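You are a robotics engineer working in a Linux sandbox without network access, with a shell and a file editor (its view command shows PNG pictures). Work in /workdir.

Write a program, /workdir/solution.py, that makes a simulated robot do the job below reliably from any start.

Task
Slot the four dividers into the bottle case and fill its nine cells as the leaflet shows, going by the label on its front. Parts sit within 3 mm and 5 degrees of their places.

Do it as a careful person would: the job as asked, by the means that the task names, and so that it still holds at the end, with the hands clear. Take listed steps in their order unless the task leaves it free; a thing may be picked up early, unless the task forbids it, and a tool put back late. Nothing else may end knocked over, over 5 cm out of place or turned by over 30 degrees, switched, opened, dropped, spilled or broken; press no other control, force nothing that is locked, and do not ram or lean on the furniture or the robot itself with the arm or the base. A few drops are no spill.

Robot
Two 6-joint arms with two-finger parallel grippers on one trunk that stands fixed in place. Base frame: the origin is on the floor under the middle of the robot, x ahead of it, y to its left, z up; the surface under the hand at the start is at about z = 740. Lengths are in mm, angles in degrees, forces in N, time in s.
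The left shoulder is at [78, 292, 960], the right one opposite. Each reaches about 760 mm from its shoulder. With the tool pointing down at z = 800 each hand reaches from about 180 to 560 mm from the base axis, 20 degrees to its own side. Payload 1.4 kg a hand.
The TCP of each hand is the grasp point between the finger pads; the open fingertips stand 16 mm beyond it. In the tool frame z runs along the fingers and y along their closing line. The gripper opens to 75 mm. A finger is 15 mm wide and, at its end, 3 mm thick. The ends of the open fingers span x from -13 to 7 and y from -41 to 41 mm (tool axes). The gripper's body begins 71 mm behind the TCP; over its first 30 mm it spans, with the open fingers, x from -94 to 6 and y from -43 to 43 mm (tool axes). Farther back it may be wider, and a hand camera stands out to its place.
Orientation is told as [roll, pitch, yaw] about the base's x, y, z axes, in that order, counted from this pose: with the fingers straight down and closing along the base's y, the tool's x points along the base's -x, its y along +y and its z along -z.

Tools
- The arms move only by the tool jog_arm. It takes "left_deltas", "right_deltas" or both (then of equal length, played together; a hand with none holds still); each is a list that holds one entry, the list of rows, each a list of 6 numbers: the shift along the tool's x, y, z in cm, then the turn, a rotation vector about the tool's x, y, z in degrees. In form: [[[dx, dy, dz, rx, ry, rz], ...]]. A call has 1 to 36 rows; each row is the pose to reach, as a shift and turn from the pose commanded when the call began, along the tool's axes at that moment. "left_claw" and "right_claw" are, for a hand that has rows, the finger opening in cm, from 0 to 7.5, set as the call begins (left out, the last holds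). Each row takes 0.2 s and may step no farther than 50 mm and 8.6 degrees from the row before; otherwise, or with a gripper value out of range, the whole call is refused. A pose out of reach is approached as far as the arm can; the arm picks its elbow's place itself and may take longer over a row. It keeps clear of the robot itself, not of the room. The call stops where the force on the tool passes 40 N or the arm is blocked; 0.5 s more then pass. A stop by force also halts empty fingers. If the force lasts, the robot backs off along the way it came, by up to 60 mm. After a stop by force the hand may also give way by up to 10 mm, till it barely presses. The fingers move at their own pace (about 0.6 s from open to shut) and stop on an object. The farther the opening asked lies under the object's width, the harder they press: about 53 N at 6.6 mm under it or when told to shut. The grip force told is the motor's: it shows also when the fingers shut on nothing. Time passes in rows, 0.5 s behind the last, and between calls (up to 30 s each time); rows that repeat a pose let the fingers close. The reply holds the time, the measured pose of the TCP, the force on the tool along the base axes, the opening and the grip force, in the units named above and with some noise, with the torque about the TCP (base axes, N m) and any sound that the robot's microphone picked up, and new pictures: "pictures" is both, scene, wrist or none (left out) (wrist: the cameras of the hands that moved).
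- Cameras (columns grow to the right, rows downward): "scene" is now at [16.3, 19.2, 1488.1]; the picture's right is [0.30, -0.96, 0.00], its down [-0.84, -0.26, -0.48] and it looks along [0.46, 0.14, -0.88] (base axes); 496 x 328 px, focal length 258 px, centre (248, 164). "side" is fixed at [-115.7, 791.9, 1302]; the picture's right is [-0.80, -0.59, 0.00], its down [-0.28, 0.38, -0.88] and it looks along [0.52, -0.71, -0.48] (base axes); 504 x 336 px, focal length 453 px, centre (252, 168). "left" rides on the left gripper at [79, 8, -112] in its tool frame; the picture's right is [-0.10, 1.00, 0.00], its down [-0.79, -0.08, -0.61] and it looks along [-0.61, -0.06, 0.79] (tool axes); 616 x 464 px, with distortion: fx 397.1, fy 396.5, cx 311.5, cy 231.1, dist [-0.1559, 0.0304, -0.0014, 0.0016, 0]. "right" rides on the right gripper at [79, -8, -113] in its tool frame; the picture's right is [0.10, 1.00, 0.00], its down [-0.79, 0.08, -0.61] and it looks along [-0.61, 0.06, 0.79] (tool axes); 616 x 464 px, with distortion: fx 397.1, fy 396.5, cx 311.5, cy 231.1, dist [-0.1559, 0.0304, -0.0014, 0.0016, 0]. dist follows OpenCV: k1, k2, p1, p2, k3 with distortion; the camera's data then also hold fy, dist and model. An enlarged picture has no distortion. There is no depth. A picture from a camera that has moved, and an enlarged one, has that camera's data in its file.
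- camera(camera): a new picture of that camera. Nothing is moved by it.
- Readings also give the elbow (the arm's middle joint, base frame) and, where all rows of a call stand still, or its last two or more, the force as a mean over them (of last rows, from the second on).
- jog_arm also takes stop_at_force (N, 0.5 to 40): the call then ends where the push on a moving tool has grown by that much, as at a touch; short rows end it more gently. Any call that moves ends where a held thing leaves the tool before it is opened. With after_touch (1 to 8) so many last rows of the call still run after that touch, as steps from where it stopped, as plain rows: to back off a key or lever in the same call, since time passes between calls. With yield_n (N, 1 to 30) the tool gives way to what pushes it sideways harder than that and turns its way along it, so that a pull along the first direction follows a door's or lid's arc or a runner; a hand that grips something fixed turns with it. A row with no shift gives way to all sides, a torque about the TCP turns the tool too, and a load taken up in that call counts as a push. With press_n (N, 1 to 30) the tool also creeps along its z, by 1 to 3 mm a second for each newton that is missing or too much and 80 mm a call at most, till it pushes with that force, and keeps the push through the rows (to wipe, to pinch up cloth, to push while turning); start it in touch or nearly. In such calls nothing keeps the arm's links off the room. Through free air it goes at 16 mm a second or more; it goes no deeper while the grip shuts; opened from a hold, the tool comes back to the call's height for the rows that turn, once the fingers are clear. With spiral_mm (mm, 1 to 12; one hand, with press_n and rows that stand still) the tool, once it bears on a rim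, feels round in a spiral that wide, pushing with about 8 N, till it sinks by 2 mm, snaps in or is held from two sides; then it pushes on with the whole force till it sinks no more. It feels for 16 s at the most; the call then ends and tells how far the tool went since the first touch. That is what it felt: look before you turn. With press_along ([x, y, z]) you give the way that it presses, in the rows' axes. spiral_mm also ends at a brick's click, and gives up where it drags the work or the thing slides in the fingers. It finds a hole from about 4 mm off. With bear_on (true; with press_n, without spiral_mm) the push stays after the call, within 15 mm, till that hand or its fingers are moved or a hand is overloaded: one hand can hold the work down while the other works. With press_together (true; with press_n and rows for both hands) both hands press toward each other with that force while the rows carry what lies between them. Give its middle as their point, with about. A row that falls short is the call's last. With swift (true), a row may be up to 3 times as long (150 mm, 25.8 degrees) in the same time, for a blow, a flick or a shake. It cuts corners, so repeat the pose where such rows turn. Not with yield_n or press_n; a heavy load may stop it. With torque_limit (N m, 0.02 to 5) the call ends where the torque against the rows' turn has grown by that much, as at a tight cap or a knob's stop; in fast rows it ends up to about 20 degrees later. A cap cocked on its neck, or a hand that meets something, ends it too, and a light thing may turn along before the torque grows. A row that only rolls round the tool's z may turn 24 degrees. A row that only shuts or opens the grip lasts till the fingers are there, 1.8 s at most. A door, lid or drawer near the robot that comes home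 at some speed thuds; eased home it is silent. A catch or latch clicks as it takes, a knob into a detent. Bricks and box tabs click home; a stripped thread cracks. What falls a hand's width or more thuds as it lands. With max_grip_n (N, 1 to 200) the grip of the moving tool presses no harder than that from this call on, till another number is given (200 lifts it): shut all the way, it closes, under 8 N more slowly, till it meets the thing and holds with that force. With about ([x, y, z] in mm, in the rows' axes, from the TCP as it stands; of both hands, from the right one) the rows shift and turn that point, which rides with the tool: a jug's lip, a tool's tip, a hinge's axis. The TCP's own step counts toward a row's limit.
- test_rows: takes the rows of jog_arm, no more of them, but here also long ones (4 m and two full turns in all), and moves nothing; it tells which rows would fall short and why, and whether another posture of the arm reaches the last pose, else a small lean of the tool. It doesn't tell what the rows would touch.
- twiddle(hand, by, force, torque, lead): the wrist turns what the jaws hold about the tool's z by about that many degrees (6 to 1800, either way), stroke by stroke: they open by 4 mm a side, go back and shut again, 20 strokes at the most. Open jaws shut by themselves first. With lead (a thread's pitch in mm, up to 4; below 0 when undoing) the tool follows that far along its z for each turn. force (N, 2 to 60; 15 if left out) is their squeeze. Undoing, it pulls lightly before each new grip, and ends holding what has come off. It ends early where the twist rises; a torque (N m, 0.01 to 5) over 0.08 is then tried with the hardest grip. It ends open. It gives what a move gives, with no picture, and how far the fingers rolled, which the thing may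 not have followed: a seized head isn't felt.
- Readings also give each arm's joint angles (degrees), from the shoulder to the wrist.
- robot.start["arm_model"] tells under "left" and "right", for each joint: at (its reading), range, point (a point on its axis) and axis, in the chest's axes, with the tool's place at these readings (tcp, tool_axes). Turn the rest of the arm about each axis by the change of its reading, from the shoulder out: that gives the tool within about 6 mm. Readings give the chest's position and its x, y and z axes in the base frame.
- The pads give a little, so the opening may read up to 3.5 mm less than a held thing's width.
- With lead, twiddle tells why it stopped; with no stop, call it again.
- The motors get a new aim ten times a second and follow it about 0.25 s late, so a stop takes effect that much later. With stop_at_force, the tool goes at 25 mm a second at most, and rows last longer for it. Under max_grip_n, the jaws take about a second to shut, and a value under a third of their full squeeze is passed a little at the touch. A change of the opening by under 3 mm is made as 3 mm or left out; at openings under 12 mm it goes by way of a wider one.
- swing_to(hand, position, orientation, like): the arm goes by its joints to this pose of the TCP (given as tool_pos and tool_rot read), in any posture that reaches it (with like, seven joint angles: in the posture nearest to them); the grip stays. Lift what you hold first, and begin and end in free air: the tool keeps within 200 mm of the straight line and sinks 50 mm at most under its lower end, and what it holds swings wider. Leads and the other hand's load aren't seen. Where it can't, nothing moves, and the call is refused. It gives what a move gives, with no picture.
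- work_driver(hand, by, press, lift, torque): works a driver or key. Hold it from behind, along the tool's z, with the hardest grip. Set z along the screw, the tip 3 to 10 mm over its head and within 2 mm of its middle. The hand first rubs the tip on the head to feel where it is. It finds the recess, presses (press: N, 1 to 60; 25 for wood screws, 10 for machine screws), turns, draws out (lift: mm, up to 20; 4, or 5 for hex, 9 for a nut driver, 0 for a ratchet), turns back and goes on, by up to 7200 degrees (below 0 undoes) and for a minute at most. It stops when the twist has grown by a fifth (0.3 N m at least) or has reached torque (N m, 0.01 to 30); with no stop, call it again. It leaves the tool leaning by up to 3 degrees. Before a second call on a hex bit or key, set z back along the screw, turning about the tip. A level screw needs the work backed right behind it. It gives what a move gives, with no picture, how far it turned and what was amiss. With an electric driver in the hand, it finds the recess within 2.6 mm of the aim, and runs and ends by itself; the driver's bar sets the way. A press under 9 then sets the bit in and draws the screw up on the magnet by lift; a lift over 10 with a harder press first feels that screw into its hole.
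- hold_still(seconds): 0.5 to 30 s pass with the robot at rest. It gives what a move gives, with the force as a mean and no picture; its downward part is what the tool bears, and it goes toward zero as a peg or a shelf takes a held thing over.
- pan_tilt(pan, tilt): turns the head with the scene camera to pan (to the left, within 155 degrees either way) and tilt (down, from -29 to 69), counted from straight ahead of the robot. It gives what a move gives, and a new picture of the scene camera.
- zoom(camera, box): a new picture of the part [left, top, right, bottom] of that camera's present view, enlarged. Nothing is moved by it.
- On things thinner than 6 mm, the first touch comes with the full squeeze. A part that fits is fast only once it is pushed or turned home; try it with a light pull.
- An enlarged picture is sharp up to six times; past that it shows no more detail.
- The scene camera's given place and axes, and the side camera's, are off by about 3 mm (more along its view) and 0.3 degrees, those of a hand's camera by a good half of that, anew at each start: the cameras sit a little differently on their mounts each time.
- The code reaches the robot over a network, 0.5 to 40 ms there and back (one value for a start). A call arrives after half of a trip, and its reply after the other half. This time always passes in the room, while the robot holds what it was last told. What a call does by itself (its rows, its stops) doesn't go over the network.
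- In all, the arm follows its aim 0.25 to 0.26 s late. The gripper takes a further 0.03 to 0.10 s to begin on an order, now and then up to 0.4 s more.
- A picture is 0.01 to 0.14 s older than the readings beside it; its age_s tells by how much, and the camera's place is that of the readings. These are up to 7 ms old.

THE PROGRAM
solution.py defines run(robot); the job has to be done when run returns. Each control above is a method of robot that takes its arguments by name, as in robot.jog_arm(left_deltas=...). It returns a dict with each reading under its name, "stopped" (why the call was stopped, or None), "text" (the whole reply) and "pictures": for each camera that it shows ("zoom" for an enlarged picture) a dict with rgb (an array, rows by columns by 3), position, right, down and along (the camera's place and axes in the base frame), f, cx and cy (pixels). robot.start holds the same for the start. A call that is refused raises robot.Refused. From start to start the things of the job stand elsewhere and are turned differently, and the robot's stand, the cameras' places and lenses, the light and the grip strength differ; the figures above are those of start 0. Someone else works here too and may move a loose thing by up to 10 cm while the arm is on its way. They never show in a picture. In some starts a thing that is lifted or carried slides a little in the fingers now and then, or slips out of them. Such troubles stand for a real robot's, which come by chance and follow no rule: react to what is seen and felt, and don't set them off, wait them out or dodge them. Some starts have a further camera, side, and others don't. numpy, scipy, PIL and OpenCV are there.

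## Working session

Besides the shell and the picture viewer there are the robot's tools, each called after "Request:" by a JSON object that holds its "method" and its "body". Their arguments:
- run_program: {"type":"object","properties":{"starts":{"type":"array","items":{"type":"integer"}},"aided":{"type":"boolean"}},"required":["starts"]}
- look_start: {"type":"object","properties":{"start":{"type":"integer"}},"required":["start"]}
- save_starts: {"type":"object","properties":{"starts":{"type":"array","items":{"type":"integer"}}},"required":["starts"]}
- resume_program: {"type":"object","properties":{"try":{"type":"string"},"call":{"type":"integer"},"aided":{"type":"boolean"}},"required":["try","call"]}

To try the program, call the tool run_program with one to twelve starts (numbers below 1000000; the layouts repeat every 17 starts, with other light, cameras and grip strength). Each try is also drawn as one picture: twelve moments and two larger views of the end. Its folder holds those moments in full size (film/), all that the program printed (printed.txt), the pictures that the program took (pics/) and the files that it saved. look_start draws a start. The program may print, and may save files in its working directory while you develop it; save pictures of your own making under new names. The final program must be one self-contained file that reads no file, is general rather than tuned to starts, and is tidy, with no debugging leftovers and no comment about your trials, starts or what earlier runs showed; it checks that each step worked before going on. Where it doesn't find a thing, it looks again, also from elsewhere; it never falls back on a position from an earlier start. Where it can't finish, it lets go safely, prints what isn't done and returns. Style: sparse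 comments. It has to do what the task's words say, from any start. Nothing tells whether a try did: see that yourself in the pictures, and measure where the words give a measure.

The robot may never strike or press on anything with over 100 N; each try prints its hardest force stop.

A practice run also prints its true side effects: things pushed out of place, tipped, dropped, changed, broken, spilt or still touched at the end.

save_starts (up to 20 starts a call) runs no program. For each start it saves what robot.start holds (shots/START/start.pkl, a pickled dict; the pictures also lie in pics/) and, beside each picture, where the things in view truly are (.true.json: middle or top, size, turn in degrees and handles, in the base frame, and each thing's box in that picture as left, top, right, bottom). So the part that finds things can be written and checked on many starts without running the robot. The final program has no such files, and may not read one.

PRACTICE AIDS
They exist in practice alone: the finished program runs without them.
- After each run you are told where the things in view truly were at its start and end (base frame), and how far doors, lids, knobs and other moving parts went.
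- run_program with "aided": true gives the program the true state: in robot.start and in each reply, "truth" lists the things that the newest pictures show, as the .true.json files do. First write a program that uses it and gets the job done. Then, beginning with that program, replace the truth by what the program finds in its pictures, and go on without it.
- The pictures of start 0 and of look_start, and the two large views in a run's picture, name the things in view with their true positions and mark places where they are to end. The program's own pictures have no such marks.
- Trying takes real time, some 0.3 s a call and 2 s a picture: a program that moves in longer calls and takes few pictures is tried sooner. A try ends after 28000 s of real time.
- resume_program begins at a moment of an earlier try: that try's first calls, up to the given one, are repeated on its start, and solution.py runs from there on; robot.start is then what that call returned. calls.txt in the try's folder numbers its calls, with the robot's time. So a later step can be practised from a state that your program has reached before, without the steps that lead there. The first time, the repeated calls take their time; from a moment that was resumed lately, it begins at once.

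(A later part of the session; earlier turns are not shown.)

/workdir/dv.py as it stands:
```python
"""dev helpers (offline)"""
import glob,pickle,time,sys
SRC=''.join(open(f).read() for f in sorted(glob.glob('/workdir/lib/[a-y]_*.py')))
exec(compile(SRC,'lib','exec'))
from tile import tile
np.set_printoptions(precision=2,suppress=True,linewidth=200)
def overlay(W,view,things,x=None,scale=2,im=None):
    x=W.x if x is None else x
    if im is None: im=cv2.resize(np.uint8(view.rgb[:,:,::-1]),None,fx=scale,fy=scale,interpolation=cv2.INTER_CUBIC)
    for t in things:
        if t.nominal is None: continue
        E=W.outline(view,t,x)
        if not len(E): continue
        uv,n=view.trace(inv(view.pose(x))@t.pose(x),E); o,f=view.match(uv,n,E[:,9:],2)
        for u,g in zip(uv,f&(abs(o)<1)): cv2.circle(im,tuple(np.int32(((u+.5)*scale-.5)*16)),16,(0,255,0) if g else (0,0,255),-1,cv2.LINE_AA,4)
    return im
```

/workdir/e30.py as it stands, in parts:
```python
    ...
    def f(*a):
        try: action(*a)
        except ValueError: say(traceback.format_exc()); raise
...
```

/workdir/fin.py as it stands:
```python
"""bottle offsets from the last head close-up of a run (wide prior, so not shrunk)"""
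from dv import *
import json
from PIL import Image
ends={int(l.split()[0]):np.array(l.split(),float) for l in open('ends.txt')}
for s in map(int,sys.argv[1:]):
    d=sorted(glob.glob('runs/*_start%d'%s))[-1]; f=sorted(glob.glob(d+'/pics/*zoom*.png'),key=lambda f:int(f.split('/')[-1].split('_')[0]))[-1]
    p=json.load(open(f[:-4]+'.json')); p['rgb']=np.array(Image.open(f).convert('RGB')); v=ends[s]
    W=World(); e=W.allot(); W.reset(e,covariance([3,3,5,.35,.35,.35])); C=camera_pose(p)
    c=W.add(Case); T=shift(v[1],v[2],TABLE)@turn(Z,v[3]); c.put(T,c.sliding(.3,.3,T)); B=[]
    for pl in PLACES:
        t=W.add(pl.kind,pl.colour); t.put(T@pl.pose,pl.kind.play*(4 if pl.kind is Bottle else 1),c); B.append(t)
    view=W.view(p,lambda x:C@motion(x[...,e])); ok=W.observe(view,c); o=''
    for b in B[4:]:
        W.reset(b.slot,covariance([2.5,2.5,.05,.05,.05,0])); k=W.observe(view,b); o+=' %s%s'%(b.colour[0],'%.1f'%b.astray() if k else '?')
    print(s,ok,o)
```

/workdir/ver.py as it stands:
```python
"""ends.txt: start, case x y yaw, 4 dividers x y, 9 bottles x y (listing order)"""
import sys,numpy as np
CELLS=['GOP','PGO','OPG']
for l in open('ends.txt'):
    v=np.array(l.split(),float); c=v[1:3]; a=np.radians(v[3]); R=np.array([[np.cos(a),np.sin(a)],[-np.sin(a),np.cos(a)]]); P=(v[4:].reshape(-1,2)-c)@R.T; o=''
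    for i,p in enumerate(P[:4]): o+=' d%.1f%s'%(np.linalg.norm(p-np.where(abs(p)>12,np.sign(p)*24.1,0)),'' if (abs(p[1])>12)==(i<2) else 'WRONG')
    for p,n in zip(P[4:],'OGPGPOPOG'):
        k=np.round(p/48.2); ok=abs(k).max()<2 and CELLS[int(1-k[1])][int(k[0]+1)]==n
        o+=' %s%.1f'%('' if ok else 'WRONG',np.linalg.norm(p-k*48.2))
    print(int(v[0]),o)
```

```bash
cd /workdir && export OMP_NUM_THREADS=1 && cmp solution.py final_a.py; grep -q '^116 ' ends.txt || cat >> ends.txt <<'E'
116 395 45 146 408 64 381 24 375 58 415 31 355 72 383 111 328 33 408 -21 435 18 369 5 422 83 461 56 394 44
117 430 4 -19 437 26 422 -19 407 12 453 -4 370 -24 458 -57 385 19 431 3 415 -41 474 -13 493 35 448 50 403 66
118 415 194 77 391 199 438 188 409 171 420 217 452 136 357 157 403 148 413 195 461 184 367 206 378 252 426 241 471 230
E
python3 ver.py; python3 fin.py 116 117 118; grep -H . runs/02[1-5]_start*/printed.txt; grep -n "open(\|DEV\|truth\|pickle\|import " solution.py; head -5 runs/024_start114/calls.txt | cut -c1-250; python3 - <<'E'
from PIL import Image
import glob
ims=[]
for s in range(102,119):
    d=sorted(glob.glob('runs/*_start%d'%s))[-1]; f=sorted(glob.glob(d+'/pics/*zoom*.png'),key=lambda f:int(f.split('/')[-1].split('_')[0]))[-1]
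    im=Image.open(f).convert('RGB'); im.thumbnail((260,260)); ims.append(im)
W=Image.new('RGB',(260*6,260*3))
for i,im in enumerate(ims): W.paste(im,(260*(i%6),260*(i//6)))
W.save('ends_all.png')
E
```

```text
102  d0.8 d0.8 d0.3 d0.8 1.4 2.3 1.3 1.1 0.6 1.7 1.7 1.6 2.2
105  d0.4 d0.7 d1.1 d1.2 1.1 2.0 2.1 1.2 0.4 2.3 2.4 0.8 1.1
108  d1.0 d1.3 d0.3 d0.3 1.2 2.2 0.7 0.5 1.7 1.2 1.9 1.6 1.6
111  d1.1 d0.9 d0.1 d0.1 2.3 3.2 2.3 1.2 1.4 2.2 2.1 2.0 1.8
103  d0.9 d0.8 d0.8 d0.3 1.9 1.4 0.6 1.2 0.6 1.5 1.5 1.6 1.4
106  d0.8 d0.6 d1.6 d0.7 1.1 0.2 1.6 0.0 0.8 1.3 0.9 1.8 1.2
109  d0.4 d0.9 d0.7 d0.9 2.5 1.8 0.4 2.6 1.8 0.4 1.1 1.0 2.2
104  d0.1 d0.1 d0.1 d1.3 2.2 2.0 0.2 1.0 2.0 1.9 1.3 1.0 1.0
107  d1.1 d0.9 d1.1 d1.0 1.2 1.0 1.2 2.5 2.1 2.2 2.9 1.8 0.3
110  d0.5 d0.9 d0.9 d0.5 1.7 2.7 1.0 1.0 0.7 0.5 1.2 0.5 0.8
112  d0.2 d0.8 d0.8 d1.0 0.7 1.4 1.6 1.6 0.4 1.4 0.6 1.4 2.6
113  d0.5 d0.5 d0.8 d0.9 1.9 1.4 0.5 2.2 1.8 1.7 1.1 1.2 1.0
114  d0.5 d0.5 d0.5 d0.5 2.2 1.0 2.1 0.1 1.3 1.0 1.5 1.3 2.1
115  d0.9 d1.1 d1.1 d0.9 1.2 0.4 1.1 2.1 1.5 2.8 0.3 2.3 1.0
116  d1.1 d1.1 d0.5 d0.5 0.1 1.4 1.0 0.9 0.1 1.0 2.0 2.2 1.4
117  d1.2 d0.3 d0.3 d0.3 2.3 1.9 0.9 1.4 0.9 2.0 2.1 2.3 3.0
118  d0.7 d0.8 d0.8 d0.6 0.9 0.9 1.5 2.2 1.3 1.6 0.9 0.2 1.8
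116 True  g1.0 g0.8 g1.1 o1.3 o0.3 o0.7 p1.1 p0.6 p1.4
117 True  g2.8 g2.0 g0.9 o2.9 o0.8 o2.3 p2.2 p0.7 p1.4
118 True  g1.0 g1.5 g1.6 o1.7 o1.0 o1.8 p1.2 p0.6 p1.4
runs/021_start102/printed.txt:Trouble: the orange bottle sits too far to one side and is put in once more
runs/022_start109/printed.txt:Trouble: the green bottle sits too far to one side and is put in once more
runs/024_start114/printed.txt:Trouble: the orange bottle sits too far to one side and is put in once more
runs/024_start114/printed.txt:Trouble: the purple bottle sits too far to one side and is put in once more
runs/024_start115/printed.txt:Trouble: the green bottle sits too far to one side and is put in once more
7:from collections import namedtuple
8:from functools import reduce
10:import cv2
11:import numpy as np
12:from numpy.linalg import inv, norm
13:from scipy.sparse.csgraph import dijkstra
14:from scipy.spatial.transform import Rotation
1 1.2 s pan_tilt
2 2.0 s swing_to
3 5.3 s jog_arm
4 6.0 s swing_to
5 8.8 s jog_arm
```

View /workdir/ends_all.png

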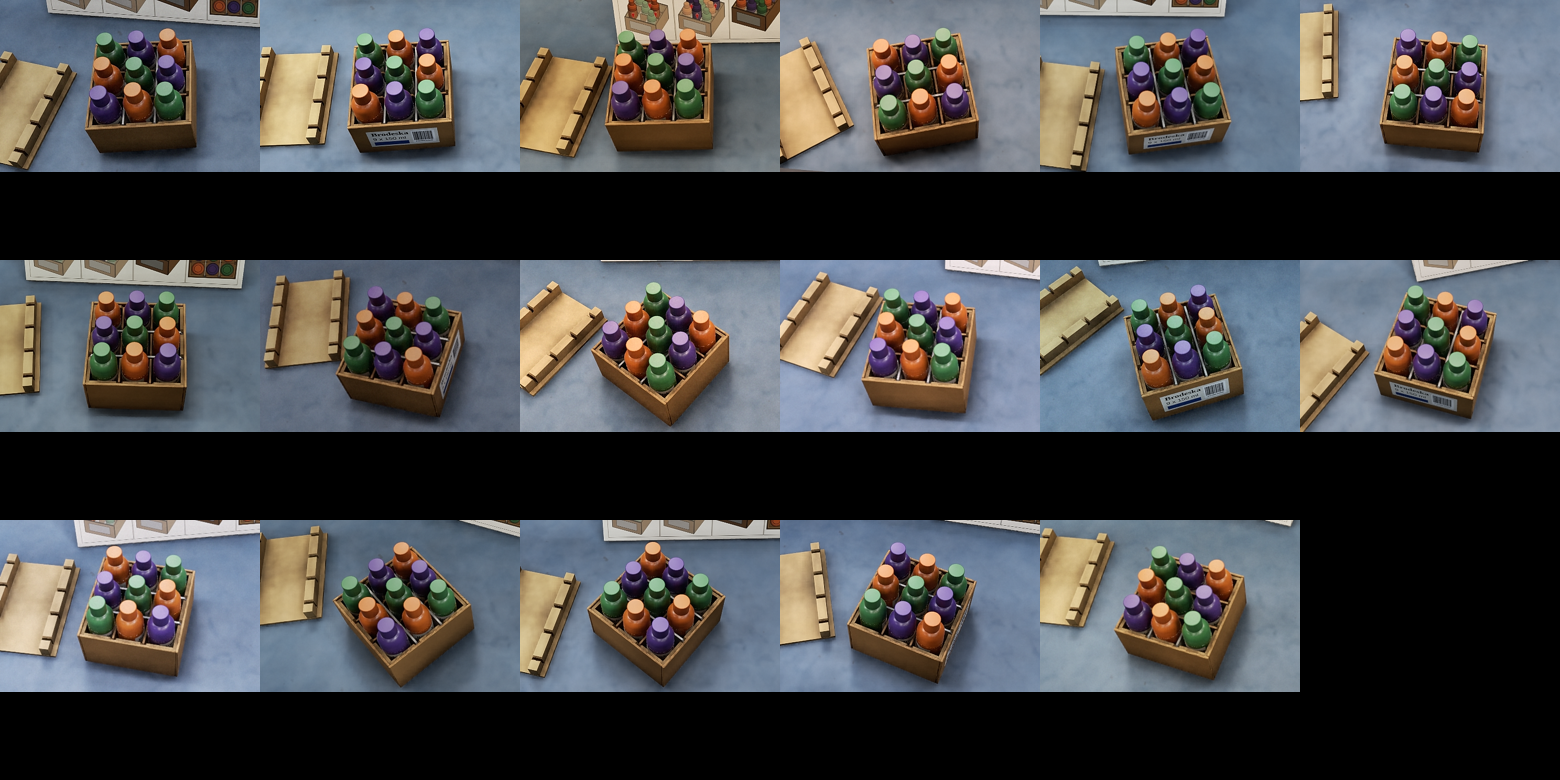

